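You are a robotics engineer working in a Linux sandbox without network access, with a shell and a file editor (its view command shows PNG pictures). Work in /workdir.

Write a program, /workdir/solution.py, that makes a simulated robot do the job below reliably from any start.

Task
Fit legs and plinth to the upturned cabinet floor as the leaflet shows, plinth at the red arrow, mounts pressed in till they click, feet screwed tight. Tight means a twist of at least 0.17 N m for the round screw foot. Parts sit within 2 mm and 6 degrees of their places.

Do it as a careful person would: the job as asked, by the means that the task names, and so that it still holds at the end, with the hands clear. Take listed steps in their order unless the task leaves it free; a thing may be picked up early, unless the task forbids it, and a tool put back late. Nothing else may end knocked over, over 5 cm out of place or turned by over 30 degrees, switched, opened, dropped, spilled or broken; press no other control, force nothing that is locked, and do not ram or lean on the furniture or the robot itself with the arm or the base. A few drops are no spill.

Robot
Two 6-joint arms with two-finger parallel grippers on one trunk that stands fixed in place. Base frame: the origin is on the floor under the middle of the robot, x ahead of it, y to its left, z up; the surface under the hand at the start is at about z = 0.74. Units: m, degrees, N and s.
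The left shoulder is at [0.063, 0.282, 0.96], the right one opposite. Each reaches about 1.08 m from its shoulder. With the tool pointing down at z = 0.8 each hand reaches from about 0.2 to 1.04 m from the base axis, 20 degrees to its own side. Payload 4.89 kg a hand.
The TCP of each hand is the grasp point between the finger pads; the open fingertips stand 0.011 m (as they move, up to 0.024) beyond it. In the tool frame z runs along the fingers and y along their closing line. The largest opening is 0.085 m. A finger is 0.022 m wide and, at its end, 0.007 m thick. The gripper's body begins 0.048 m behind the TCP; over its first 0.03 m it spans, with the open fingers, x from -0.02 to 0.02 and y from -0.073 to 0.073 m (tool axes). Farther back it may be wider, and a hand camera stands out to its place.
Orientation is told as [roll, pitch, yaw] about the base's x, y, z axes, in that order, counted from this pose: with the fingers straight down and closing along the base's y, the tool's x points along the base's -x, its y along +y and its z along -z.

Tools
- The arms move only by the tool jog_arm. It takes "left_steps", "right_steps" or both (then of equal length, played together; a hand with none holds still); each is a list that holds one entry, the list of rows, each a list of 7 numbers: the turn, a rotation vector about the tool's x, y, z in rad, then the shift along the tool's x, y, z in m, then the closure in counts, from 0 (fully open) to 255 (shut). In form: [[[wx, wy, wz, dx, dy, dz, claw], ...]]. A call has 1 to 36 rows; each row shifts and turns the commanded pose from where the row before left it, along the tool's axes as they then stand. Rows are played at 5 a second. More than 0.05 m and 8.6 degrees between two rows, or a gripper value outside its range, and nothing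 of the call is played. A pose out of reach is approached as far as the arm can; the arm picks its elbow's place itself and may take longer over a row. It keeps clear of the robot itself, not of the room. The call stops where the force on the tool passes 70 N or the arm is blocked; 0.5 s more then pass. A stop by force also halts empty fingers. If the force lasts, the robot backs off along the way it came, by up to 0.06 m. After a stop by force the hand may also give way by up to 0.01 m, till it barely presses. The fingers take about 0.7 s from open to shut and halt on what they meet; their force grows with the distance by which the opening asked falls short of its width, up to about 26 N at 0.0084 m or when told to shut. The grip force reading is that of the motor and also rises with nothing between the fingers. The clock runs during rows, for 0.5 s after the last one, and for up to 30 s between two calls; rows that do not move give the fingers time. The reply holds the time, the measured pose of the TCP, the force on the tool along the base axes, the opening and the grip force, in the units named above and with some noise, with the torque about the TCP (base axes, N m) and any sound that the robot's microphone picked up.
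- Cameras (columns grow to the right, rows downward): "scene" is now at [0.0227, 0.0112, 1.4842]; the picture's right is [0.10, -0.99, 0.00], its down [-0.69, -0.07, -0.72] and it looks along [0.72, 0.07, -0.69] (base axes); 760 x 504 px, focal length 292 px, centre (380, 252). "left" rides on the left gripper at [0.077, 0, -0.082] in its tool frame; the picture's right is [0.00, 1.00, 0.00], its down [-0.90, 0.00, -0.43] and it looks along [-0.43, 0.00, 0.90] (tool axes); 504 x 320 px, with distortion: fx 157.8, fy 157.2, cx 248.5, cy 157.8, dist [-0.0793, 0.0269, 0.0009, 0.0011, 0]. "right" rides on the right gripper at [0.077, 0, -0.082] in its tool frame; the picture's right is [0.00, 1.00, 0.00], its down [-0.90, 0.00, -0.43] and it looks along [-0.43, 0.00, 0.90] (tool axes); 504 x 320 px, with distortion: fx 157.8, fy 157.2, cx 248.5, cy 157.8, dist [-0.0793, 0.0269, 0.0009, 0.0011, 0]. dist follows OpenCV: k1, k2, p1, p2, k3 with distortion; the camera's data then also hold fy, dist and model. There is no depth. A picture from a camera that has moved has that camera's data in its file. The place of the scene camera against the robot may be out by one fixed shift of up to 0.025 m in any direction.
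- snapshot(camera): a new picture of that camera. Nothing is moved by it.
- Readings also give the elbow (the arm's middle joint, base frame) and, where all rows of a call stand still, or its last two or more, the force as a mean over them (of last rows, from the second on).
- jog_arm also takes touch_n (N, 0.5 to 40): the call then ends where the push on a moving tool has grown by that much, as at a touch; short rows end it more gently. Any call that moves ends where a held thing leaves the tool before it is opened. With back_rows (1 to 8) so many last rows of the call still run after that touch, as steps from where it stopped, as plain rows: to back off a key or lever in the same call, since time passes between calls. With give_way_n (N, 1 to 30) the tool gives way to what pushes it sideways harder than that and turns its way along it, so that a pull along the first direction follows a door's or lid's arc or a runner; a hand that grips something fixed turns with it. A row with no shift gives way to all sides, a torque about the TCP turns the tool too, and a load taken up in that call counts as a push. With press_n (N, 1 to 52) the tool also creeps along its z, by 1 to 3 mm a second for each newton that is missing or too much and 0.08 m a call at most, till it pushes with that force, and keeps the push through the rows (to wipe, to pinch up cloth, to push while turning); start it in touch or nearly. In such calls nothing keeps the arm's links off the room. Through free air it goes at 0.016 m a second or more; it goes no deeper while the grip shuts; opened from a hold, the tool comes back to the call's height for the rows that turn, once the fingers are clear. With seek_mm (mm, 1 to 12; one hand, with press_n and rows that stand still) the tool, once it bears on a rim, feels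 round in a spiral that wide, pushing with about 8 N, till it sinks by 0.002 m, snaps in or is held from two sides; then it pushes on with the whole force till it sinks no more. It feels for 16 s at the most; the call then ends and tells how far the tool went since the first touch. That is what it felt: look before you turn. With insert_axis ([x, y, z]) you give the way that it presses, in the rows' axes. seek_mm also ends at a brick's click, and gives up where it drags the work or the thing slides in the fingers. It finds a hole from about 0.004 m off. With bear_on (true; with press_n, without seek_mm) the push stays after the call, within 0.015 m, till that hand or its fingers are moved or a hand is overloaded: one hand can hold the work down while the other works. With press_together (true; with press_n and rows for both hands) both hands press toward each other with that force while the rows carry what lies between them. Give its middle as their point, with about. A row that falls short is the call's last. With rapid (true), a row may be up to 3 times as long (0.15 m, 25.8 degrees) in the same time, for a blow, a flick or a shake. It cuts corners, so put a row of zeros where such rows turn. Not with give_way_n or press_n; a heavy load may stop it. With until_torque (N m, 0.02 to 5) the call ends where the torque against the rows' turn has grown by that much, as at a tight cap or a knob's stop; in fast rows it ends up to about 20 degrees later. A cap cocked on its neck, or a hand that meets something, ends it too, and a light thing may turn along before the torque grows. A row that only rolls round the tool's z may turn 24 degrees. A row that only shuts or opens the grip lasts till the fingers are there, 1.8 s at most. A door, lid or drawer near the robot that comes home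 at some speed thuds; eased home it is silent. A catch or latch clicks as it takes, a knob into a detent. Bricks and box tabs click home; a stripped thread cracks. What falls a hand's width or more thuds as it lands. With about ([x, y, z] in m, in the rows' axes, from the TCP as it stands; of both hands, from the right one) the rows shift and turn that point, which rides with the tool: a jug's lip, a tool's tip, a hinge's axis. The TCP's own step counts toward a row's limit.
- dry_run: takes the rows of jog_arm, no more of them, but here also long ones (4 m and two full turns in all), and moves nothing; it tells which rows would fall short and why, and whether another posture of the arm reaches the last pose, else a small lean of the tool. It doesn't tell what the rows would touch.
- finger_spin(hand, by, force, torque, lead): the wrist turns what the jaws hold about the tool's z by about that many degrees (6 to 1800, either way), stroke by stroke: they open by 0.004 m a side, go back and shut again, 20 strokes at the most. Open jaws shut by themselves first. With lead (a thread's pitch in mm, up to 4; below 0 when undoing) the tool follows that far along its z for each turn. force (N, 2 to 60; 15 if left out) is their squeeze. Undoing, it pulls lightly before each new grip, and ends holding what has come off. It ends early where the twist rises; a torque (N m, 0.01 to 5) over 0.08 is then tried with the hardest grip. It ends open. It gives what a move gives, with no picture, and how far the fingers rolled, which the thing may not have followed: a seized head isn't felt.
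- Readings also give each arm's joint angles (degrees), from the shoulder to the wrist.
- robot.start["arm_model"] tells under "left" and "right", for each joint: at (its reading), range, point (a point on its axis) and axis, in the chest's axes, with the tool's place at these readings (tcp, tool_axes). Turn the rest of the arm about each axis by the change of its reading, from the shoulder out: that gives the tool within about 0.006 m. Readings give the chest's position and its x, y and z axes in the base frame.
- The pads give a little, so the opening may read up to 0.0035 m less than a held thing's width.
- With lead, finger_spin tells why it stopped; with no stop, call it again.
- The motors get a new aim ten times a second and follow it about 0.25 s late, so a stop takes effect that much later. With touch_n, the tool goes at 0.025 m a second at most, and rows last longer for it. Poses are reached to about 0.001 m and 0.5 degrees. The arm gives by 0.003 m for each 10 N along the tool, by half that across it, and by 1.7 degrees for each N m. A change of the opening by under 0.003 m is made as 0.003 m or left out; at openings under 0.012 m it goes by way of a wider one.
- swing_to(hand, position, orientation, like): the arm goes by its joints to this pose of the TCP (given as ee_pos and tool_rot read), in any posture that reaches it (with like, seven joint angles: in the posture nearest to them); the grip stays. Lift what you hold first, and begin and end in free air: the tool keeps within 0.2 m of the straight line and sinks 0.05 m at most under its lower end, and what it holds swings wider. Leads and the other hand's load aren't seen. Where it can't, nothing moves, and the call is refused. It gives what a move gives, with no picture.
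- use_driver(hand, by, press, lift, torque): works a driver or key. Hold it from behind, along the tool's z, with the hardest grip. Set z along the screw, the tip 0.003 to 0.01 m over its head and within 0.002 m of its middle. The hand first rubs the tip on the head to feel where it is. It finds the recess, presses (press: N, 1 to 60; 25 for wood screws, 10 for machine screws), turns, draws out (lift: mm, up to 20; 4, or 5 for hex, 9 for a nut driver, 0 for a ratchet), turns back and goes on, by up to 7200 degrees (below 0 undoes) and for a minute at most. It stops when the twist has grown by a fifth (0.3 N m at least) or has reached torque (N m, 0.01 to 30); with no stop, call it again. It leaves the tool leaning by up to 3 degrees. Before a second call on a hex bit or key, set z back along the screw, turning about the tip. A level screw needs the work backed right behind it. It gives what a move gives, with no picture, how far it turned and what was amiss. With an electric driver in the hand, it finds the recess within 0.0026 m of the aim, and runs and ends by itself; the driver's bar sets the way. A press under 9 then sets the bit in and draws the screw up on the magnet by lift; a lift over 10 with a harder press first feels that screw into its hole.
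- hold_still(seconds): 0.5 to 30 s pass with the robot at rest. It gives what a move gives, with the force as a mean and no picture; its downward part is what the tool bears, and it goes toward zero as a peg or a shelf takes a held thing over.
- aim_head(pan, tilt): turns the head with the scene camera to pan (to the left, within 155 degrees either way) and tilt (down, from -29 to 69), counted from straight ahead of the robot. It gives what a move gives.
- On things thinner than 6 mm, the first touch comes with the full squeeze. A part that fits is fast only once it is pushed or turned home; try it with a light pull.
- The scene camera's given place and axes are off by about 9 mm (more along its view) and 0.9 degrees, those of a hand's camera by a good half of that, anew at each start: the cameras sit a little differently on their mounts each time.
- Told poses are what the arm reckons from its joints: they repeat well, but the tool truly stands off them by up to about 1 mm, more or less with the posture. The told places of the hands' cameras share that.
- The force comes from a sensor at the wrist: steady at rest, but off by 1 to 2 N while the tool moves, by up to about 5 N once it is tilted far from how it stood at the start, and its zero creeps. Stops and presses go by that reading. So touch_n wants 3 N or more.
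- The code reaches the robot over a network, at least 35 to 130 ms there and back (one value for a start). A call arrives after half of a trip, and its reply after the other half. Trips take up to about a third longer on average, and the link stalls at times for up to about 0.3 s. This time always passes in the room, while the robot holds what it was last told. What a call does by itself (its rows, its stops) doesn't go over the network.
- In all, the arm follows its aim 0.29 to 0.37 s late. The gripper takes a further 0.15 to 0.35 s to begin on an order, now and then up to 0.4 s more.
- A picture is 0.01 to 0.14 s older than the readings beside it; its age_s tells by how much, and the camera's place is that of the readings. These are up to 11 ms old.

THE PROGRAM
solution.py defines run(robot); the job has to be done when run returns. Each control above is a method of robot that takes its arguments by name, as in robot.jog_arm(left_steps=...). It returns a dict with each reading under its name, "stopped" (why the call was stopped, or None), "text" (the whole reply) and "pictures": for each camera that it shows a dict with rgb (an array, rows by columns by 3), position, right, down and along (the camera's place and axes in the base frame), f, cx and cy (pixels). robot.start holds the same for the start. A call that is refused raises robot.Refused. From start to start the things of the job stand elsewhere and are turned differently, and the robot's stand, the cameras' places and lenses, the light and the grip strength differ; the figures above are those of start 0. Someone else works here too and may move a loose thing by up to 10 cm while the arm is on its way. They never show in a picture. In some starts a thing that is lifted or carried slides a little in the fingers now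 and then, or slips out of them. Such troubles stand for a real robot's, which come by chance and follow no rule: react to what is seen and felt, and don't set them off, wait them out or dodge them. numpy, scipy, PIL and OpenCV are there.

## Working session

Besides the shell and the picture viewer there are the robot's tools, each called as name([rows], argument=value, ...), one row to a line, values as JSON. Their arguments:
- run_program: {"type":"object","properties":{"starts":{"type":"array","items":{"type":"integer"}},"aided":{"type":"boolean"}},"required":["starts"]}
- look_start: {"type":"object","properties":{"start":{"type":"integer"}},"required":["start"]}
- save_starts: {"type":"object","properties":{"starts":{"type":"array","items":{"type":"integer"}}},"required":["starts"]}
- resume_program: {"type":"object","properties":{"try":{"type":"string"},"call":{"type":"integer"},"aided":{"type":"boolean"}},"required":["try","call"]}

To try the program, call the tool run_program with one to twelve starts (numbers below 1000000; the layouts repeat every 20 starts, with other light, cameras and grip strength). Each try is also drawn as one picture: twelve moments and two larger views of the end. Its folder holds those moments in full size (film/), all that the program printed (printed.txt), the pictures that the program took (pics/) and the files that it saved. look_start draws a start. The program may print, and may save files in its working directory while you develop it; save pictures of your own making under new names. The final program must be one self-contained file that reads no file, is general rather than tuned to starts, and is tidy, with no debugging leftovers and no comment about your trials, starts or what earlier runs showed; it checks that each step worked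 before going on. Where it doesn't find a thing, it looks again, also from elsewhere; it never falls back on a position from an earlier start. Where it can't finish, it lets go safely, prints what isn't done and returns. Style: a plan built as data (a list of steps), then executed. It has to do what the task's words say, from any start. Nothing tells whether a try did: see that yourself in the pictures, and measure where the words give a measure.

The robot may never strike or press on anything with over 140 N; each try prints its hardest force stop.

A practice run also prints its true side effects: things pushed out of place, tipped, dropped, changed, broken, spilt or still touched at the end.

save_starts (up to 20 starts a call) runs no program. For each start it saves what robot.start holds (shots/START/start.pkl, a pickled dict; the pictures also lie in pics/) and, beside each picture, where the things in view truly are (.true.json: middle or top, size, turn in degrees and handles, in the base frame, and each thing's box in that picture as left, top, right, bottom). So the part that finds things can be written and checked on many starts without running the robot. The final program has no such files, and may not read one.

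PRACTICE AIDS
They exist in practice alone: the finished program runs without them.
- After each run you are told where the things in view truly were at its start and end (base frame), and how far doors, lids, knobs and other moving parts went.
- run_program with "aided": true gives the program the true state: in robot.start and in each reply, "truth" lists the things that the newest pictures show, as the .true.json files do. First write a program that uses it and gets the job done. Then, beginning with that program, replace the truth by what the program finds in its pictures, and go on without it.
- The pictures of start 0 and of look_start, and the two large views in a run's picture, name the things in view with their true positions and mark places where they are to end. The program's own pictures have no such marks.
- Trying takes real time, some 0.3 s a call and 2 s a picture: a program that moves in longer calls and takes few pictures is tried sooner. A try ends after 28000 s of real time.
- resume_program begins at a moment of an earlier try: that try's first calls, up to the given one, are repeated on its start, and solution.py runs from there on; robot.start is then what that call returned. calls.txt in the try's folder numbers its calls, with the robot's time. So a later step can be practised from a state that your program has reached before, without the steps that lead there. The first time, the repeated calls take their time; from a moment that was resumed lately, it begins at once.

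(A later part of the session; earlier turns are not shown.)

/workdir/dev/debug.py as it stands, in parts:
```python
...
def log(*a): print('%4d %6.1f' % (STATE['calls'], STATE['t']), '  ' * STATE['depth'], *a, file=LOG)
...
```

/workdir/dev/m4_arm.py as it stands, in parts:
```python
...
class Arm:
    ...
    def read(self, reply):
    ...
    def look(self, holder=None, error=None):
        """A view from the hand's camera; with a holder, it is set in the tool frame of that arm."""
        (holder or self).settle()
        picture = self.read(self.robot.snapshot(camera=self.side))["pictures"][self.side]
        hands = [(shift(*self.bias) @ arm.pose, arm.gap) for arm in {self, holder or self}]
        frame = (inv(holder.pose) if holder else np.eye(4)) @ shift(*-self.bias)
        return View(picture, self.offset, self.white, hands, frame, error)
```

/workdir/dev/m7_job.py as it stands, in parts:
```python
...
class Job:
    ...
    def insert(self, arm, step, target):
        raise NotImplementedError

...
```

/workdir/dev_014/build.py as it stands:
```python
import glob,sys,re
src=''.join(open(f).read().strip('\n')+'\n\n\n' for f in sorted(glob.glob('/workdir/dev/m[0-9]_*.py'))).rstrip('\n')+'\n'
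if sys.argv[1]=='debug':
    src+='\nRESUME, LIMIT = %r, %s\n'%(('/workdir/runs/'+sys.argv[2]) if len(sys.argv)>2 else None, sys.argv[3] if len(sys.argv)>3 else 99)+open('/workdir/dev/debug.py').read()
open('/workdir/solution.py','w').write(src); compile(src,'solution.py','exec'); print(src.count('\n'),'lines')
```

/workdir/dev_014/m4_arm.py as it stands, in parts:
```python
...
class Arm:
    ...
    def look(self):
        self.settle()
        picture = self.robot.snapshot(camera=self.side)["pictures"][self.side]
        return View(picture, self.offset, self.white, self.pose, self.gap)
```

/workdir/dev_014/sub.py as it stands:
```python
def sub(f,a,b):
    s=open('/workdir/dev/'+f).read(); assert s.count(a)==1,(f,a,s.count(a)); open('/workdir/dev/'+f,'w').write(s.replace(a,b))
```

```bash
cd /workdir; cat dev/debug.py dev/x_seek.py dev/build.py dev/lib.py; grep -n "def stroke" -A95 dev_014/m7_job.py
```

```text
# ======================= development hooks (not part of the final program)
import pickle, time, traceback, sys, warnings; warnings.simplefilter('ignore')
from PIL import Image
np.set_printoptions(suppress=True, linewidth=200, precision=1)
LOG = open('log.txt', 'w', buffering=1); STATE = dict(calls=0, t=0, truth=[], depth=0, pic=0, last={})
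def log(*a): print('%4d %6.1f' % (STATE['calls'], STATE['t']), '  ' * STATE['depth'], *a, file=LOG)
def pp(T): return '%s %s' % (np.round(T[:3, 3] * 1e3, 1), np.round(Rotation.from_matrix(T[:3, :3]).as_euler('xyz', degrees=True), 1))
class Spy:
    def __init__(s, robot): s.r = robot; s.start = robot.start; s.Refused = robot.Refused; s.last = robot.start
    def __getattr__(s, name):
        def f(**k):
            STATE['calls'] += 1
            rep = getattr(s.r, name)(**k); STATE['t'] = rep.get('t', STATE['t'])
            if name == 'snapshot':
                STATE['truth'] = rep.get('truth', [])
                if 'left_ee_pos' not in rep: log('NO READINGS in snapshot', list(rep)); rep = {**s.last, 'heard': '', **rep}
            s.last = rep
            extra = [l for l in rep['text'].split('\n') if not l.startswith(('left_', 'right_', 't:', 'chest', 'head ', 'left joints', 'right joints'))]
            extra = [l for l in extra if 'as much as was asked' not in l and 'torque grew' not in l]
            if name != 'snapshot' and extra: log('>>', name, {a: b for a, b in k.items() if 'steps' not in a}, extra)
            return rep
        return f
def crop(view, parts, tag, w=130, size=390):
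    c = np.round(view.project(parts[0].middle)); w = 260 if parts[0].shape in (PLINTH, FLOOR) else 180 if parts[0].shape is VENT else w; sc = size / w
    if parts[0].shape in (PLINTH, FLOOR): c = np.clip(c, (130, 130), (374, 190))
    x0, y0 = c - w / 2
    im = cv2.warpAffine(view.picture['rgb'], np.array([[sc, 0, -x0 * sc], [0, sc, -y0 * sc]], float), (size, size), flags=cv2.INTER_CUBIC)
    im = (255 * (im / 255.) ** .75).astype(np.uint8)
    for p, col in zip(parts, ((255, 0, 255), (0, 255, 255))):
        e = visible(p.shape, p.pose, view, [q for q in parts if q is not p])[0]
        for q in (view.project(apply(p.pose, p.shape.points[e])) - (x0, y0)) * sc: cv2.circle(im, (int(round(q[0])), int(round(q[1]))), 1, col, -1)
    im = im[::-1, ::-1].copy(); cv2.putText(im, '%d %s' % (STATE['calls'], tag), (3, 16), 0, .55, (255, 255, 0), 2)
    return im
def shot(views, parts, tag, w=130):
    Image.fromarray(np.hstack([crop(v, parts, tag, w) for v in views])).save('dbg_%04d_%s.jpg' % (STATE['calls'], tag.split()[0]), quality=88)
def true_of(part):
    T = [t for t in STATE['truth'] if t['name'].endswith(part.shape.name)]
    if not T: return ''
    t = min(T, key=lambda t: norm(part.middle - t['centre']))
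    return 'err %s tilt %.1f/%s yaw %.0f/%s' % ((part.middle - t['centre']) * 1e3, angle(part.pose[:3, 2], UP), t.get('tilt'), heading(part.pose), t.get('yaw'))
def hook(cls, name, before=None, after=None):
    f = getattr(cls, name)
    def g(self, *a, **k):
        ctx = before(self, *a, **k) if before else None
        STATE['depth'] += 1
        try: r = f(self, *a, **k)
        except Trouble as e:
            if not getattr(e, 'told', 0): log('!!', name, e); e.told = 1
            raise
        finally: STATE['depth'] -= 1
        if after: after(self, r, ctx, *a, **k)
        return r
    setattr(cls, name, g)
_match, _look = match, Arm.look
def match(shape, pose, views, others=()):
    s = _match(shape, pose, views, others); STATE['last'] = dict(part=Part(shape, pose, s), views=views); return s
def look(self, *a):
    v = STATE['view'] = _look(self, *a); v.call = STATE['calls']; v.side = self.side; v.truth = STATE['truth']; return v
Arm.look = look
def dump(job):
    S = dict(arms=[{k: v for k, v in vars(a).items() if k not in ('robot', 'part')} | dict(held=a.part and (a.part.shape.name, a.part.score)) for a in job.arms],
             floor=job.bench.floor.pose, boards=[(p.shape.name if p.shape is LEAFLET else TRAYS.index(p.shape), p.pose) for p in job.bench.boards],
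             loose=[(p.shape.name, p.pose, p.score) for p in job.bench.loose], fitted=[(p.shape.name, p.pose) for p in job.bench.fitted], t=STATE['t'])
    pickle.dump(S, open('state_%04d.pkl' % STATE['calls'], 'wb'))
def restore(robot, path):
    S = pickle.load(open(path, 'rb')); SH = {s.shape.name: s.shape for s in PLAN} | dict(leaflet=LEAFLET) | dict(enumerate(TRAYS))
    _init, Arm.__init__ = Arm.__init__, lambda *a: None
    job = Job(robot, PLAN); Arm.__init__ = _init
    for a, d in zip(job.arms, S['arms']):
        vars(a).update(d); a.robot = robot; a.part = d['held'] and Part(SH[d['held'][0]], np.eye(4), d['held'][1])
        if a.bias.ndim == 2: a.bias = (a.bias @ S['floor'] - S['floor'])[:3, 3]
    b = job.bench = Bench(job.arms, S['floor']); b.boards = [Part(SH[n], p) for n, p in S['boards']]
    b.loose = [Part(SH[n], p, s) for n, p, s in S['loose']]; b.fitted = [Part(SH[n], p) for n, p in S['fitted']]
    STATE['calls'] = int(path[-8:-4]); return job
def record(**k):
    with open('rec.pkl', 'ab') as f: pickle.dump(dict(call=STATE['calls'], truth=STATE['truth'], **k), f)
def meta(v): return dict(hands=v.hands, frame=v.frame, told=v.told, pose=v.pose, white=v.white, call=v.call, side=v.side, shared=v.error is not None, truth=v.truth)
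def things(job, but=None): return [(TRAYS.index(p.shape) if p.shape in TRAYS else p.shape.name, p.pose) for p in job.bench.things(but)]
def fmt(a): return 'F %s T %s gap %.1f' % (a.force, np.array2string(a.torque, precision=2), a.gap * 1e3)
def gauged(s, r, c, arm):
    L = STATE['last']; sh = arm.part.shape
    log('gauge %.2f' % L['part'].score, pp(placed(arm.grip @ inv(c), apply(arm.grip, sh.middle) - apply(c, sh.middle))), 'bias', L['views'][1].error * 1e3, 'gap %.1f' % (arm.gap * 1e3), 'z %.0f' % (arm.pose[2, 3] * 1e3), true_of(Part(sh, shift(*arm.bias) @ arm.pose @ arm.grip)))
    shot(L['views'], [L['part']], 'gauge', 110); record(kind='gauge', shape=sh.name, nominal=c, grip=arm.grip, views=[meta(v) for v in L['views']], tool=shift(*arm.bias) @ arm.pose)
def sighted(s, r, c, arm, step, goal):
    L = STATE['last']; held = Part(step.shape, arm.pose @ arm.grip)
    log('seat %.2f' % L['part'].score, 'floor', (r[0] - goal)[:3, 3] * 1e3, '%.1f' % heading(r[0] @ inv(goal)), 'host', (r[1] - r[0])[:3, 3] * 1e3, '%.1f' % heading(r[1] @ inv(r[0])), 'tool', arm.side, pp(arm.pose @ DOWN), true_of(Part(step.shape, shift(*arm.bias) @ held.pose)))
    shot([STATE['view']], [L['part'], held], 'seat'); record(kind='seat', shape=step.shape.name, view=meta(STATE['view']), goal=r[0], target=r[1], held=held.pose, things=things(s), floor=c)
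hook(Job, 'fit', lambda s, step, seats: (dump(s), log('FIT', step.shape.name, len(seats), 'setbacks', s.setbacks)))
hook(Job, 'update', None, lambda s, r, c, regions: log('update', [(p.shape.name, round(float(p.score), 2), *map(int, p.middle[:2] * 1e3)) for p in s.bench.loose], 'missing', [m.name for m in s.missing()]))
hook(Job, 'take_stock', None, lambda s, r, c: log('stock', pp(s.bench.floor.pose), [(a.bias * 1e3, a.offset[:3] * 1e3) for a in s.arms], [(round(float(p.score), 2), pp(p.pose)) for p in s.bench.boards]))
hook(Job, 'choose', None, lambda s, r, c, *a: log('choose', r[2].side, pp(r[0].pose), '%.2f' % r[0].score, r[1]))
hook(Job, 'inspect', lambda s, arm, part: part.pose, lambda s, r, c, arm, part: (log('inspect %.2f' % part.score, pp(part.pose), 'moved %.1f' % (norm(apply(c, part.shape.middle) - part.middle) * 1e3), true_of(part)), shot(r, [part], 'inspect'), record(kind='inspect', shape=part.shape.name, before=c, after=part.pose, views=[meta(v) for v in r], things=things(s, part))))
hook(Job, 'best_grasp', None, lambda s, r, c, arm, part, *a: log('grasp', pp(GRASPS[part.shape].tools[r[0]] @ DOWN), 'tool', pp(r[1] @ DOWN), 'gap %.0f' % (r[2] * 1e3)))
hook(Job, 'take', lambda s, arm, tool, w: log('take, last match %.2f' % STATE['last']['part'].score, true_of(STATE['last']['part'])), lambda s, r, c, arm, tool, w: log('took', pp(inv(tool) @ arm.pose), fmt(arm), 'want %.1f' % (w * 1e3)))
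hook(Job, 'gauge', lambda s, arm: arm.grip, gauged)
hook(Job, 'sight_seat', lambda s, *a: s.bench.floor.pose, sighted)
hook(Arm, 'push', None, lambda a, r, c, way, force, *x: (r or a.part and 'target' in STATE) and log('push', way * 1e3, force, 'short %.1f' % (r * 1e3), fmt(a), pp(inv(STATE['target']) @ a.pose @ a.grip) if a.part and 'target' in STATE else ''))
hook(Job, 'measure', None, lambda s, r, c, arm, part, *a: (log('measure %.2f' % r.score, pp(inv(part.pose) @ r.pose), true_of(Part(r.shape, shift(*arm.bias) @ r.pose))), shot([STATE['view']], [r], 'measure')))
if hasattr(Job, 'stroke'): hook(Job, 'stroke', lambda s, arm, *a: arm.force, lambda s, r, c, arm, axis, span, to_go: log('stroke span %d to go %.0f turned %.0f' % (span, to_go, r[0]), r[1], 'F0', c, fmt(arm), 'twist %.2f' % arm.twist(axis), 'lean %.0f' % angle(arm.pose[:3, 2], -UP)))
for _n in ('hand_over', 'put_down', 'recover', 'search', 'survey', 'screw', 'press_mounts'):
    if hasattr(Job, _n): hook(Job, _n, lambda s, *a, _n=_n: log(_n.upper()))
hook(Bench, 'travel'); hook(Job, 'carry'); hook(Job, 'fetch')
#EXPERIMENT
hook(Job, 'insert', lambda s, arm, step, target: STATE.update(target=target), lambda s, r, c, *a: (log('inserted'), STATE.pop('target')))
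_run = run
def run(robot):
    t0 = time.time(); robot = Spy(robot)
    try:
        if RESUME:
            job = restore(robot, RESUME); n = 0
            for step in PLAN:
                seats = [s for s in step.seats if not any(p.shape is step.shape and norm((p.pose - job.seat_pose(s))[:3, 3]) < .01 for p in job.bench.fitted)]
                while seats and n < LIMIT:
                    seats.remove(job.persist(job.fit, step, seats)); print(step.shape.name, 'fitted'); n += 1
            job.stand_back()
        else: _run(robot)
    except Exception: log(traceback.format_exc()); print(traceback.format_exc()[-700:])
    log('END wall %.0f' % (time.time() - t0))
PLAN[:] = [s._replace(seats=s.seats[:n]) for s, n in zip(PLAN, (2, 2, 2, 1, 1, 1))]
Job.missing = lambda self: [sh for sh, n in ((MOUNT, 4), (LEG, 4), (CATCH, 2), (FOOT, 4), (PLINTH, 1), (VENT, 1)) for _ in range(n - [p.shape for p in (*self.bench.loose, *self.bench.fitted, *(arm.part for arm in self.arms)) if p].count(sh))]
def insert(self, arm, step, target):
    def height(): return (arm.pose @ arm.grip - target)[2, 3] - step.thread * MM
    def state(tag): log(tag, 'h %.1f' % (height() * 1e3), fmt(arm), pp(inv(target) @ arm.pose @ arm.grip))
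    second = any(p.shape is step.shape for p in self.bench.fitted)
    offs = {VENT: [(1.5, 0)], PLINTH: [(2.5, 0)], MOUNT: [(0, -3) if second else (2.5, 1)]}.get(step.shape, [(0, -3.8) if second else (3.5, 1)])
    for off in offs + [(0, 0)]:
        hover = lifted(target @ shift(off[0] * MM, off[1] * MM), (step.entry + 5) * MM) @ inv(arm.grip)
        arm.trim(hover); state('hover %s' % (off,))
        arm.push(-UP * (height() + 5 * MM), 4, 1.2 * MM)
        if height() > 3 * MM:
            arm.play([arm.aim] * 2, press_n=9, seek_mm=5, insert_axis=list(map(float, -UP @ arm.aim[:3, :3]))); state('sought')
            arm.settle(); state('settled')
        if any(off):
            arm.aim = arm.pose; arm.push(UP * (hover - arm.pose)[2, 3], 14)
    if step.click:
        n = arm.heard.count('snap')
        for _ in range(2):
            if arm.heard.count('snap') == n and height() < 9 * MM: arm.push(-UP * (height() + 22 * MM), 38, 1.6 * MM)
    if height() > 5 * MM:
        arm.push(UP * (hover - arm.pose)[2, 3], 14); raise Trouble('not in')
Job.insert = insert
import glob,sys,re,os
src=''.join(open(f).read().strip('\n')+'\n\n\n' for f in sorted(glob.glob('/workdir/dev/m[0-9]_*.py'))).rstrip('\n')+'\n'
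if sys.argv[1]=='debug':
    src+='\nRESUME, LIMIT = %r, %s\n'%(('/workdir/runs/'+sys.argv[2]) if len(sys.argv)>2 else None, sys.argv[3] if len(sys.argv)>3 else 99)+open('/workdir/dev/debug.py').read().replace('#EXPERIMENT',open(os.environ['EXP']).read() if 'EXP' in os.environ else '')
open('/workdir/solution.py','w').write(src); compile(src,'solution.py','exec'); print(src.count('\n'),'lines')
import glob, pickle, sys, time
sys.path.insert(0,'/workdir/dev')
from mont import mont
for _f in sorted(glob.glob('/workdir/dev/m[0-9]_*.py')):
    exec(compile(open(_f).read(), _f, 'exec'), globals())
def overlay(view, parts, others=None, sc=3, box=None, gamma=.8, col=(255,0,255)):
    im=view.picture['rgb']
    if box is None: box=(0,0,im.shape[1],im.shape[0])
    x0,y0,w,h=box
    im=cv2.warpAffine(im,np.array([[sc,0,-x0*sc],[0,sc,-y0*sc]],float),(int(w*sc),int(h*sc)),flags=cv2.INTER_CUBIC)
    im=(255*(im/255.)**gamma).astype(np.uint8)
    for p in parts:
        e,o,_=visible(p.shape,p.pose,view,[q for q in (parts if others is None else others) if q is not p])
        for q in (view.project(apply(p.pose,p.shape.points[e]))-(x0,y0))*sc:
            cv2.circle(im,(int(round(q[0])),int(round(q[1]))),1 if sc>2.5 else 0,col,-1)
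    return im[::-1,::-1].copy() if view.hands else im
def closeup(view, part, w=90, sc=4, others=(), h=None, **k):
    h=h or w
    c=np.round(view.project(part.middle))
    return overlay(view,[part],others,sc,(c[0]-w/2,c[1]-h/2,w,h),**k)
def pp(T): return '%s %s'%(np.round(T[:3,3]*1e3,1),np.round(Rotation.from_matrix(T[:3,:3]).as_euler('xyz',degrees=True),1))

def toolT(s):
    T=np.eye(4); T[:3,:3]=s['R']; T[:3,3]=s['p']; return T

NAMES={'green plinth':PLINTH,'grey leg mount':MOUNT,'orange plinth catch':CATCH,'round screw foot':FOOT,'silver plinth vent':VENT,'square black leg':LEG}
def load(n,tags=('survey',)):
    d=pickle.load(open(f'/workdir/data/s{n}.pkl','rb')); cal=pickle.load(open('/workdir/data/cal.pkl','rb'))[n]
    V={side:[View(s,cal[side][0],cal[side][2],[(toolT(s),s['gap'])]) for s in d['shots'] if s['side']==side and s['tag'] in tags] for side in cal}
    return V,cal,[t for t in d['truth'] if t['name'] in NAMES]

import json, os
from PIL import Image
def pics(run):
    """[(call, side, picture)] of a run's hand pictures"""
    d='/workdir/runs/'+run
    calls=[int(l.split()[0]) for l in open(d+'/calls.txt') if 'snapshot' in l]
    files=sorted([f for f in glob.glob(d+'/pics/*.png') if not os.path.basename(f).startswith('000_')],key=lambda f:int(os.path.basename(f).split('_')[0]))
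    out=[]
    for c,f in zip(calls,files):
        out.append((c,f[:-4].split('_')[-1],f))
    return out
def picture(f):
    p=json.load(open(f[:-4]+'.json')); p['rgb']=np.array(Image.open(f).convert('RGB')); return p
CAMT=np.eye(4); _a=np.radians(25.5); CAMT[:3]=np.column_stack([(0,1,0),(-np.cos(_a),0,-np.sin(_a)),(-np.sin(_a),0,np.cos(_a)),(0.077,0,-0.082)])
def view_of(f,offset=np.zeros(6),white=np.ones(3),gap=.085):
    p=picture(f); v=View(p); return View(p,offset,white,[(v.told@inv(CAMT),gap)])

SH={s.name:s for s in (MOUNT,LEG,CATCH,FOOT,VENT,PLINTH,LEAFLET,FLOOR)}|dict(enumerate(TRAYS))|{'tray':TRAYS[0]}
def records(run):
    out=[]
    with open(f'/workdir/runs/{run}/rec.pkl','rb') as f:
        while True:
            try: out.append(pickle.load(f))
            except EOFError: return out
@functools.lru_cache(None)
def picfiles(run): return {c:f for c,s,f in pics(run)}
def rebuild(run,m,error=None):
    v=View(picture(picfiles(run)[m['call']]),np.zeros(6),m['white'],m['hands'],m['frame'],error if m['shared'] else None); v.pose=m['pose']; return v
def restore(path):
    S = pickle.load(open('/workdir/runs/'+path+'.pkl', 'rb'))
    _init, Arm.__init__ = Arm.__init__, lambda *a: None
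    job = Job(None, PLAN); Arm.__init__ = _init
    for a,d in zip(job.arms,S['arms']):
        vars(a).update(d); a.part = d['held'] and Part(SH[d['held'][0]], np.eye(4), d['held'][1])
    b = job.bench = Bench(job.arms, S['floor']); b.boards = [Part(SH[n], p) for n, p in S['boards']]
    b.loose = [Part(SH[n], p, s) for n, p, s in S['loose']]; b.fitted = [Part(SH[n], p) for n, p in S['fitted']]
    return job
np.set_printoptions(suppress=True,linewidth=200,precision=1)
341:    def stroke(self, arm, axis, span, to_go):
342-        """Turns the gripped foot on by up to span degrees, slowly near the end of its thread.
343-
344-        Returns how far it turned and whether it bears the full twist.
345-        """
346-        def at(degrees):
347-            sunk = THREAD_PITCH * degrees / 360 + min(degrees / 20, 1) * MM
348-            return shift(*axis) @ lifted(turn("z", -degrees), -sunk) @ shift(*-axis) @ start
349-
350-        start, turned = arm.aim, 0.0
351-        while turned < span - 1:
352-            brisk = to_go - turned > 330
353-            end = min(span, to_go - 320) if brisk else span
354-            pace = 3 if not brisk else 18 if angle(start[:3, 2], -UP) < 4 else 8
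355-            angles = np.linspace(turned, end, int((end - turned) / pace) + 2)[1:]
356-            stopped = arm.play([at(a) for a in angles], until_torque=0.16, rapid=pace > 8)
357-            turned = (heading(start) - heading(arm.pose) + 10) % 360 - 10 if stopped else end
358-            if stopped and "torque" not in stopped:
359-                raise Trouble(f"the foot is blocked: {stopped}")
360-            for _ in range(12 if stopped else 0):
361-                arm.settle()
362-                if arm.twist(axis) > TWIST:
363-                    return turned, True
364-                turned += 1.5
365-                arm.play([at(turned)])
366-        return turned, False
367-
368:    def stroke_span(self, arm, foot):
369-        """How far the open hand can turn about a foot from where it stands."""
370-        tools = np.array(FOOT.alike(foot.pose)) @ inv(arm.bias @ foot.pose) @ arm.aim
371-        return strokes(arm, tools, self.bench.effort(arm, tools, 0.051 + SPARE, 0, foot))[0]
372-
373-    def wind(self, arm, foot, axis, to_go, most):
374-        """Screws the foot that the fingers are round on, in at most so many strokes; returns whether it is tight."""
375-        start, span, total = arm.aim, self.stroke_span(arm, foot), 0
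376-        for count in range(most):
377-            if count:
378-                back = np.linspace(turned, 0, int(turned / (18 if angle(start[:3, 2], -UP) < 4 else 8)) + 2)[1:]
379-                arm.play([shift(*axis) @ lifted(turn("z", -a), -THREAD_PITCH * total / 360) @ shift(*-axis) @ start
380-                          for a in back], rapid=True)
381-                arm.fingers(0)
382-            if not 0.046 < arm.gap < 0.055:
383-                break
384-            turned, tight = self.stroke(arm, axis, span, to_go - total)
385-            total, held = total + turned, arm.twist(axis)
386-            arm.fingers(0.051 + SPARE)
387-            if tight:
388-                arm.settle()
389-                if held - arm.twist(axis) > 0.75 * TWIST:
390-                    return True
391-            if total > to_go + 540 or turned < 10:
392-                break
393-        return False
394-
395-    def screw(self, arm, step, foot, target, height):
396-        """Screws a foot tight that the arm holds on the start of its thread."""
397-        bench, grasps = self.bench, GRASPS[FOOT]
398-        axis = (arm.pose @ arm.grip)[:3, 3]
399-        arm.part, tight = None, False
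400-        self.wind(arm, foot, axis, 360 * height / THREAD_PITCH, 1)
401-        for _ in range(4):
402-            self.let_go(arm)
403-            seen = self.measure(arm, foot, arm.bias @ foot.pose, np.arange(0, step.thread + 4, 4) * MM)
404-            height = (inv(arm.bias) @ seen.pose - foot.pose)[2, 3]
405-            if tight and height < 2.5 * MM:
406-                return
407-            options = {a: place_options(bench, a, FOOT, foot.pose, step.thread * MM, grasps.tools, grasps.widths) for a in self.arms}
408-            costs = {a: options[a].costs + grasps.costs + (a is not arm) * 0.7 for a in self.arms}
409-            place = inv(arm.bias) @ seen.pose
410-            arm = min(self.arms, key=lambda a: costs[a].min())
411-            axis = apply(arm.bias, place[:3, 3])
412-            tool = shift(*(axis - foot.pose[:3, 3])) @ options[arm].tools[costs[arm].argmin()]
413-            bench.engage(arm)
414-            arm.fingers(0.051 + SPARE)
415-            bench.travel(arm, backed(tool, STANDOFF))
416-            self.take(arm, tool, 0.051)
417-            tight = self.wind(arm, foot, axis, 360 * height / THREAD_PITCH, 80)
418-        self.let_go(arm)
419-        raise Trouble("the foot does not come tight")
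420-
421-    def fit(self, step, seats):
422-        """Fits one part of a step; returns the seat that it filled."""
423-        bench = self.bench
424-        arm = next((a for a in self.arms if a.part), None)
425-        if arm:
426-            seat = min(seats, key=lambda s: self.places(arm, step, s, True).costs[0])
427-        else:
428-            arm, seat = self.fetch(step, seats)
429-        arm, goal, view = self.carry(arm, step, seat)
430-        target = self.sight_seat(arm, step, goal, view)
431-        height = self.insert(arm, step, target)
432-        part = Part(step.shape, goal)
433-        bench.fitted.append(part)
434-        try:
435-            if step.thread:
436-                self.screw(arm, step, part, target, height)
437-            else:
438-                self.let_go(arm)
439-                seen = self.measure(arm, part, target)
440-                distance, degrees = apart(seen.pose, target)
441-                if seen.score < 0.15 or distance > 4 * MM or degrees > 6:
442-                    raise Trouble(f"the {step.shape.name} does not sit right")
443-        except Trouble:
444-            bench.fitted.remove(part)
445-            bench.loose.append(Part(step.shape, goal, 0.3))
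446-            raise
447-        return seat
448-
449-    def recover(self):
450-        """Gets the hands clear after a setback, and looks for what was dropped or not found."""
451-        for arm in self.arms:
452-            arm.settle()
453-            if arm.part and arm.gap < EMPTY:
454-                arm.part, self.doubt = None, arm.pose[:3, 3]
455-            if arm.pose[2, 3] < SAFE_Z:
456-                arm.push(UP * 0.03, 15)
457-        holder = next((arm for arm in self.arms if arm.part), None)
458-        if holder and self.setbacks % 3 == 0:
459-            self.put_down(holder)
460-        if self.doubt is not None and not any(arm.part for arm in self.arms):
461-            point, self.doubt = self.doubt, None
462-            self.search(point)
463-
```

```bash
cd /workdir; cat dev/sub.py; python3 - <<'E'
import sys; sys.path.insert(0,'dev')
from sub import sub
sub('dev/m4_arm.py','picture = self.read(self.robot.snapshot(camera=self.side))["pictures"][self.side]','picture = self.robot.snapshot(camera=self.side)["pictures"][self.side]')
sub('dev/debug.py',"""                if 'left_ee_pos' not in rep: log('NO READINGS in snapshot', list(rep)); rep = {**s.last, 'heard': '', **rep}
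""","")
E
grep -n "snapshot" dev/m*.py; EXP=dev/x_seek.py python3 dev/build.py debug; sed -n 275,340p dev_014/m7_job.py
```

```text
def sub(f,a,b):
    s=open('/workdir/dev/'+f).read(); assert s.count(a)==1,(f,a,s.count(a)); open('/workdir/dev/'+f,'w').write(s.replace(a,b))
dev/m4_arm.py:193:        picture = self.read(self.robot.snapshot(camera=self.side))["pictures"][self.side]
dev/m7_job.py:34:            score, floor = find_floor(View(self.robot.snapshot(camera="scene")["pictures"]["scene"]))
1852 lines
            direct, other = self.places(arm, step, seat, True), self.bench.other(arm)
            if direct.costs[0] > PASSING_COST:
                onward = self.places(other, step, seat).costs
                if direct.costs[0] > (onward + GRASPS[step.shape].costs).min() + PASSING_COST and self.hand_over(arm, onward):
                    arm = other
                    self.check_grip(arm)
                    continue
            if np.isinf(direct.costs[0]):
                break
            grip = arm.grip
            self.bench.engage(arm)
            self.bench.travel(arm, arm.bias @ lifted(direct.tools[0], step.entry * MM + HOVER))
            view = self.check_grip(arm)
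            if apart(grip, arm.grip)[0] < 3 * MM and apart(grip, arm.grip)[1] < 4:
                return arm, direct.tools[0] @ grip, view
        self.put_down(arm)
        raise Trouble(f"the {step.shape.name} has to be taken another way")

    def sight_seat(self, arm, step, goal, view):
        """The goal as this arm has to aim for it, from where the view shows the thing that takes the part."""
        bench, aim = self.bench, arm.bias @ goal
        host = min((p for p in bench.things() if p.shape is step.host), key=lambda p: norm(p.middle - goal[:3, 3]))
        others, expected = [*bench.things(host), Part(step.shape, arm.pose @ arm.grip)], arm.bias @ host.pose
        seen = refine(host.shape, expected, [view], others, (3, 2, 2, 1.5, 1), SLACK[host.shape])
        if match(host.shape, seen, [view], others) < 0.2:
            self.follow_floor(arm)
            raise Trouble(f"the {host.shape.name} is no longer where it was")
        move = seen @ inv(expected)
        entry = apply(move, aim[:3, 3] + UP * step.entry * MM / 2)
        return placed(turn("z", heading(move)) @ aim, np.r_[entry[:2], aim[2, 3]])

    def insert(self, arm, step, target):
        """Pushes the part down onto its seat, trying a little to the sides if it jams; returns its height above it."""
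        def height():
            return (arm.pose @ arm.grip - target)[2, 3]

        rest = step.thread * MM
        for count, nudge in enumerate(NUDGES):
            hover = lifted(target, step.entry * MM + 6 * MM) @ shift(*nudge)
            arm.trim(hover @ inv(arm.grip))
            if count == 0:
                self.check_grip(arm)
                arm.trim(hover @ inv(arm.grip))
            arm.heard = ""
            for _ in range(3):
                before = height()
                arm.push(-UP * (before - rest + 3 * MM + step.force * 0.5 * MM), step.force, 1.6 * MM)
                if height() < rest + MM or height() > before - MM:
                    break
            arm.line(lifted(arm.aim, max((arm.pose - arm.aim)[2, 3], 0)))
            self.check_grip(arm, lifted(target, rest))
            if "snap" in arm.heard if step.click else height() < rest + 2.5 * MM:
                return height()
            arm.push(UP * (step.entry * MM + 6 * MM - height()), 30)
        raise Trouble(f"the {step.shape.name} does not go in")

    def let_go(self, arm):
        arm.fingers(arm.gap + SPARE)
        arm.push(-arm.aim[:3, 2] * STANDOFF, 10)

    def measure(self, arm, part, target, heights=(0,)):
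        """Where a part that should be on its seat is seen, near one of these heights above the target."""
        view, others = arm.look(), self.bench.things(part)
        poses = [refine(part.shape, lifted(target, h), [view], others, (3, 2, 2, 1.5, 1), (1, 1, 3, 1.5, 1.5, 3)) for h in heights]
        return max((Part(part.shape, pose, match(part.shape, pose, [view], others)) for pose in poses), key=lambda p: p.score)
Traceback (most recent call last):
  File "<stdin>", line 3, in <module>
  File "/workdir/dev/sub.py", line 2, in sub
    s=open('/workdir/dev/'+f).read(); assert s.count(a)==1,(f,a,s.count(a)); open('/workdir/dev/'+f,'w').write(s.replace(a,b))
      ~~~~^^^^^^^^^^^^^^^^^^^
FileNotFoundError: [Errno 2] No such file or directory: '/workdir/dev/dev/m4_arm.py'
```

```bash
cd /workdir; python3 - <<'E'
import sys; sys.path.insert(0,'dev')
from sub import sub
sub('m4_arm.py','picture = self.read(self.robot.snapshot(camera=self.side))["pictures"][self.side]','picture = self.robot.snapshot(camera=self.side)["pictures"][self.side]')
sub('debug.py',"""                if 'left_ee_pos' not in rep: log('NO READINGS in snapshot', list(rep)); rep = {**s.last, 'heard': '', **rep}
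""","")
E
EXP=dev/x_seek.py python3 dev/build.py debug
```

```text
1851 lines
```

run_program(starts=[106,119,107,112], aided=true)

```text
start 106: the program ran to its end; ended at 1005 s after 565 calls; force stops 0; side effects: none; picture: runs/016_start106/film.png
truly, at the start (base frame, m): upturned cabinet floor middle [0.735, 0.13, 0.75], turned -90.0 degrees; square black leg middle [0.725, 0.344, 0.79], turned -90.0 degrees; square black leg middle [0.725, -0.066, 0.79], turned -177.0 degrees; square black leg middle [0.822, 0.496, 0.789], turned 151.0 degrees; square black leg middle [0.694, -0.13, 0.79], turned -87.0 degrees; orange plinth catch middle [0.625, 0.35, 0.757], turned -90.0 degrees; orange plinth catch middle [0.593, -0.097, 0.757], turned -87.0 degrees; green plinth middle [0.799, -0.176, 0.798], turned -87.0 degrees; silver plinth vent middle [0.871, 0.401, 0.773], turned 38.0 degrees; grey leg mount middle [0.599, 0.604, 0.758], turned -176.0 degrees; grey leg mount middle [0.573, 0.448, 0.763], turned -179.0 degrees; grey leg mount middle [0.6, -0.197, 0.768], turned -87.0 degrees; grey leg mount middle [0.605, -0.291, 0.768], turned -87.0 degrees; round screw foot middle [0.725, 0.538, 0.768], turned -90.0 degrees; round screw foot middle [0.697, 0.44, 0.767], turned -4.0 degrees; round screw foot middle [0.698, -0.208, 0.768], turned -87.0 degrees
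truly, at the end (base frame, m): upturned cabinet floor middle [0.735, 0.128, 0.75], turned -90.0 degrees; square black leg middle [0.725, 0.344, 0.79], turned -90.0 degrees; square black leg middle [0.658, 0.03, 0.808], turned -179.0 degrees; square black leg middle [0.822, 0.496, 0.789], turned 151.0 degrees; square black leg middle [0.657, 0.226, 0.808], turned -89.0 degrees; orange plinth catch middle [0.648, 0.029, 0.818], turned -89.0 degrees; orange plinth catch middle [0.647, 0.226, 0.818], turned -89.0 degrees; green plinth middle [0.614, 0.128, 0.809], turned -89.0 degrees; silver plinth vent middle [0.61, 0.128, 0.833], turned -89.0 degrees; grey leg mount middle [0.599, 0.604, 0.758], turned -176.0 degrees; grey leg mount middle [0.573, 0.448, 0.763], turned -179.0 degrees; grey leg mount middle [0.657, 0.03, 0.768], turned -90.0 degrees; grey leg mount middle [0.657, 0.226, 0.768], turned -90.0 degrees; round screw foot middle [0.725, 0.538, 0.768], turned -90.0 degrees; round screw foot middle [0.697, 0.44, 0.767], turned -4.0 degrees; round screw foot middle [0.698, -0.208, 0.768], turned -87.0 degrees
mount fitted
mount fitted
leg fitted
leg fitted
catch fitted
catch fitted
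foot fitted
plinth fitted
vent fitted

start 119: the program ran to its end; ended at 1072 s after 592 calls; force stops 0; side effects: none; picture: runs/016_start119/film.png
truly, at the start (base frame, m): upturned cabinet floor middle [0.881, 0.025, 0.75], turned -92.0 degrees; square black leg middle [0.875, 0.244, 0.79], turned -90.0 degrees; square black leg middle [0.875, -0.165, 0.79], turned -90.0 degrees; square black leg middle [0.938, 0.404, 0.789], turned -112.0 degrees; square black leg middle [0.923, -0.239, 0.789], turned 40.0 degrees; orange plinth catch middle [0.775, 0.25, 0.757], turned -90.0 degrees; orange plinth catch middle [0.775, -0.195, 0.757], turned -90.0 degrees; green plinth middle [0.977, -0.285, 0.798], turned -90.0 degrees; silver plinth vent middle [1.005, 0.296, 0.774], turned 154.0 degrees; grey leg mount middle [0.72, 0.488, 0.758], turned 31.0 degrees; grey leg mount middle [0.728, 0.332, 0.763], turned -109.0 degrees; grey leg mount middle [0.777, -0.295, 0.768], turned -90.0 degrees; grey leg mount middle [0.712, -0.399, 0.763], turned -88.0 degrees; round screw foot middle [1.078, 0.445, 0.758], turned -7.0 degrees; round screw foot middle [0.831, 0.477, 0.767], turned -69.0 degrees; round screw foot middle [0.847, -0.308, 0.767], turned 160.0 degrees
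truly, at the end (base frame, m): upturned cabinet floor middle [0.88, 0.025, 0.75], turned -92.0 degrees; square black leg middle [0.804, 0.126, 0.808], turned -92.0 degrees; square black leg middle [0.875, -0.165, 0.79], turned -90.0 degrees; square black leg middle [0.938, 0.404, 0.789], turned -112.0 degrees; square black leg middle [0.798, -0.07, 0.809], turned -2.0 degrees; orange plinth catch middle [0.794, 0.126, 0.818], turned -93.0 degrees; orange plinth catch middle [0.787, -0.069, 0.819], turned -92.0 degrees; green plinth middle [0.757, 0.031, 0.809], turned -92.0 degrees; silver plinth vent middle [0.754, 0.031, 0.833], turned -92.0 degrees; grey leg mount middle [0.805, 0.125, 0.768], turned 88.0 degrees; grey leg mount middle [0.728, 0.332, 0.763], turned -109.0 degrees; grey leg mount middle [0.799, -0.071, 0.768], turned -92.0 degrees; grey leg mount middle [0.712, -0.399, 0.763], turned -88.0 degrees; round screw foot middle [1.078, 0.445, 0.758], turned -7.0 degrees; round screw foot middle [0.804, 0.126, 0.855], turned 94.0 degrees; round screw foot middle [0.847, -0.308, 0.767], turned 160.0 degrees
mount fitted
mount fitted
leg fitted
leg fitted
catch fitted
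catch fitted
foot fitted
plinth fitted
vent fitted

start 107: the program ran to its end; ended at 1151 s after 639 calls; force stops 0; side effects: none; picture: runs/016_start107/film.png
truly, at the start (base frame, m): upturned cabinet floor middle [0.735, -0.02, 0.75], turned -90.0 degrees; square black leg middle [0.68, 0.215, 0.789], turned -71.0 degrees; square black leg middle [0.735, -0.213, 0.79], turned -94.0 degrees; square black leg middle [0.775, 0.321, 0.789], turned 14.0 degrees; square black leg middle [0.731, -0.281, 0.79], turned -94.0 degrees; orange plinth catch middle [0.572, 0.211, 0.754], turned -69.0 degrees; orange plinth catch middle [0.606, -0.289, 0.757], turned 81.0 degrees; green plinth middle [0.83, -0.339, 0.798], turned -94.0 degrees; silver plinth vent middle [0.895, 0.299, 0.751], turned -95.0 degrees; grey leg mount middle [0.572, 0.416, 0.762], turned 53.0 degrees; grey leg mount middle [0.569, 0.302, 0.763], turned -156.0 degrees; grey leg mount middle [0.63, -0.356, 0.768], turned 94.0 degrees; grey leg mount middle [0.647, -0.456, 0.767], turned -116.0 degrees; round screw foot middle [0.694, 0.419, 0.767], turned -72.0 degrees; round screw foot middle [0.695, 0.323, 0.767], turned 25.0 degrees; round screw foot middle [0.726, -0.358, 0.768], turned -94.0 degrees
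truly, at the end (base frame, m): upturned cabinet floor middle [0.735, -0.02, 0.75], turned -90.0 degrees; square black leg middle [0.68, 0.215, 0.789], turned -71.0 degrees; square black leg middle [0.657, 0.078, 0.808], turned -91.0 degrees; square black leg middle [0.657, -0.118, 0.808], turned -1.0 degrees; square black leg middle [0.727, -0.281, 0.79], turned -91.0 degrees; orange plinth catch middle [0.647, 0.078, 0.818], turned -92.0 degrees; orange plinth catch middle [0.647, -0.118, 0.818], turned -92.0 degrees; green plinth middle [0.614, -0.018, 0.809], turned -90.0 degrees; silver plinth vent middle [0.609, -0.018, 0.833], turned 90.0 degrees; grey leg mount middle [0.572, 0.416, 0.762], turned 53.0 degrees; grey leg mount middle [0.557, 0.354, 0.758], turned -170.0 degrees; grey leg mount middle [0.657, 0.078, 0.768], turned 90.0 degrees; grey leg mount middle [0.657, -0.118, 0.768], turned -90.0 degrees; round screw foot middle [0.694, 0.419, 0.767], turned -72.0 degrees; round screw foot middle [0.695, 0.323, 0.767], turned 25.0 degrees; round screw foot middle [0.657, 0.078, 0.855], turned 74.0 degrees
mount fitted
setback: the mount is no longer where it was
mount fitted
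leg fitted
leg fitted
catch fitted
catch fitted
foot fitted
plinth fitted
vent fitted

start 112: the program ran to its end; ended at 1131 s after 646 calls; force stops 0; side effects: none; picture: runs/016_start112/film.png
truly, at the start (base frame, m): upturned cabinet floor middle [0.882, -0.033, 0.75], turned -90.0 degrees; square black leg middle [0.913, 0.203, 0.789], turned -1.0 degrees; square black leg middle [0.911, -0.23, 0.79], turned -165.0 degrees; square black leg middle [1.106, 0.339, 0.757], turned 160.0 degrees; square black leg middle [0.842, -0.256, 0.79], turned -10.0 degrees; orange plinth catch middle [0.736, 0.191, 0.757], turned 78.0 degrees; orange plinth catch middle [0.775, -0.245, 0.757], turned -90.0 degrees; green plinth middle [0.977, -0.335, 0.798], turned -90.0 degrees; silver plinth vent middle [0.973, 0.25, 0.774], turned -90.0 degrees; grey leg mount middle [0.727, 0.384, 0.762], turned -121.0 degrees; grey leg mount middle [0.729, 0.272, 0.762], turned 111.0 degrees; grey leg mount middle [0.777, -0.345, 0.768], turned -90.0 degrees; grey leg mount middle [0.814, -0.458, 0.768], turned 31.0 degrees; round screw foot middle [0.932, 0.361, 0.767], turned 70.0 degrees; round screw foot middle [0.84, 0.32, 0.767], turned -2.0 degrees; round screw foot middle [0.885, -0.331, 0.767], turned 75.0 degrees
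truly, at the end (base frame, m): upturned cabinet floor middle [0.88, -0.033, 0.75], turned -90.0 degrees; square black leg middle [0.912, 0.203, 0.789], turned -1.0 degrees; square black leg middle [0.802, 0.065, 0.808], turned 180.0 degrees; square black leg middle [1.106, 0.339, 0.757], turned 160.0 degrees; square black leg middle [0.802, -0.131, 0.808], turned 0.0 degrees; orange plinth catch middle [0.791, -0.132, 0.818], turned -90.0 degrees; orange plinth catch middle [0.792, 0.065, 0.818], turned -90.0 degrees; green plinth middle [0.758, -0.034, 0.809], turned -90.0 degrees; silver plinth vent middle [0.753, -0.034, 0.833], turned 90.0 degrees; grey leg mount middle [0.727, 0.384, 0.762], turned -121.0 degrees; grey leg mount middle [0.728, 0.272, 0.762], turned 111.0 degrees; grey leg mount middle [0.802, 0.065, 0.768], turned -90.0 degrees; grey leg mount middle [0.802, -0.131, 0.768], turned 90.0 degrees; round screw foot middle [0.931, 0.361, 0.767], turned 70.0 degrees; round screw foot middle [0.839, 0.32, 0.767], turned -2.0 degrees; round screw foot middle [0.885, -0.331, 0.767], turned 75.0 degrees
mount fitted
mount fitted
leg fitted
leg fitted
catch fitted
setback: the catch has to be taken another way
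catch fitted
foot fitted
plinth fitted
vent fitted
```

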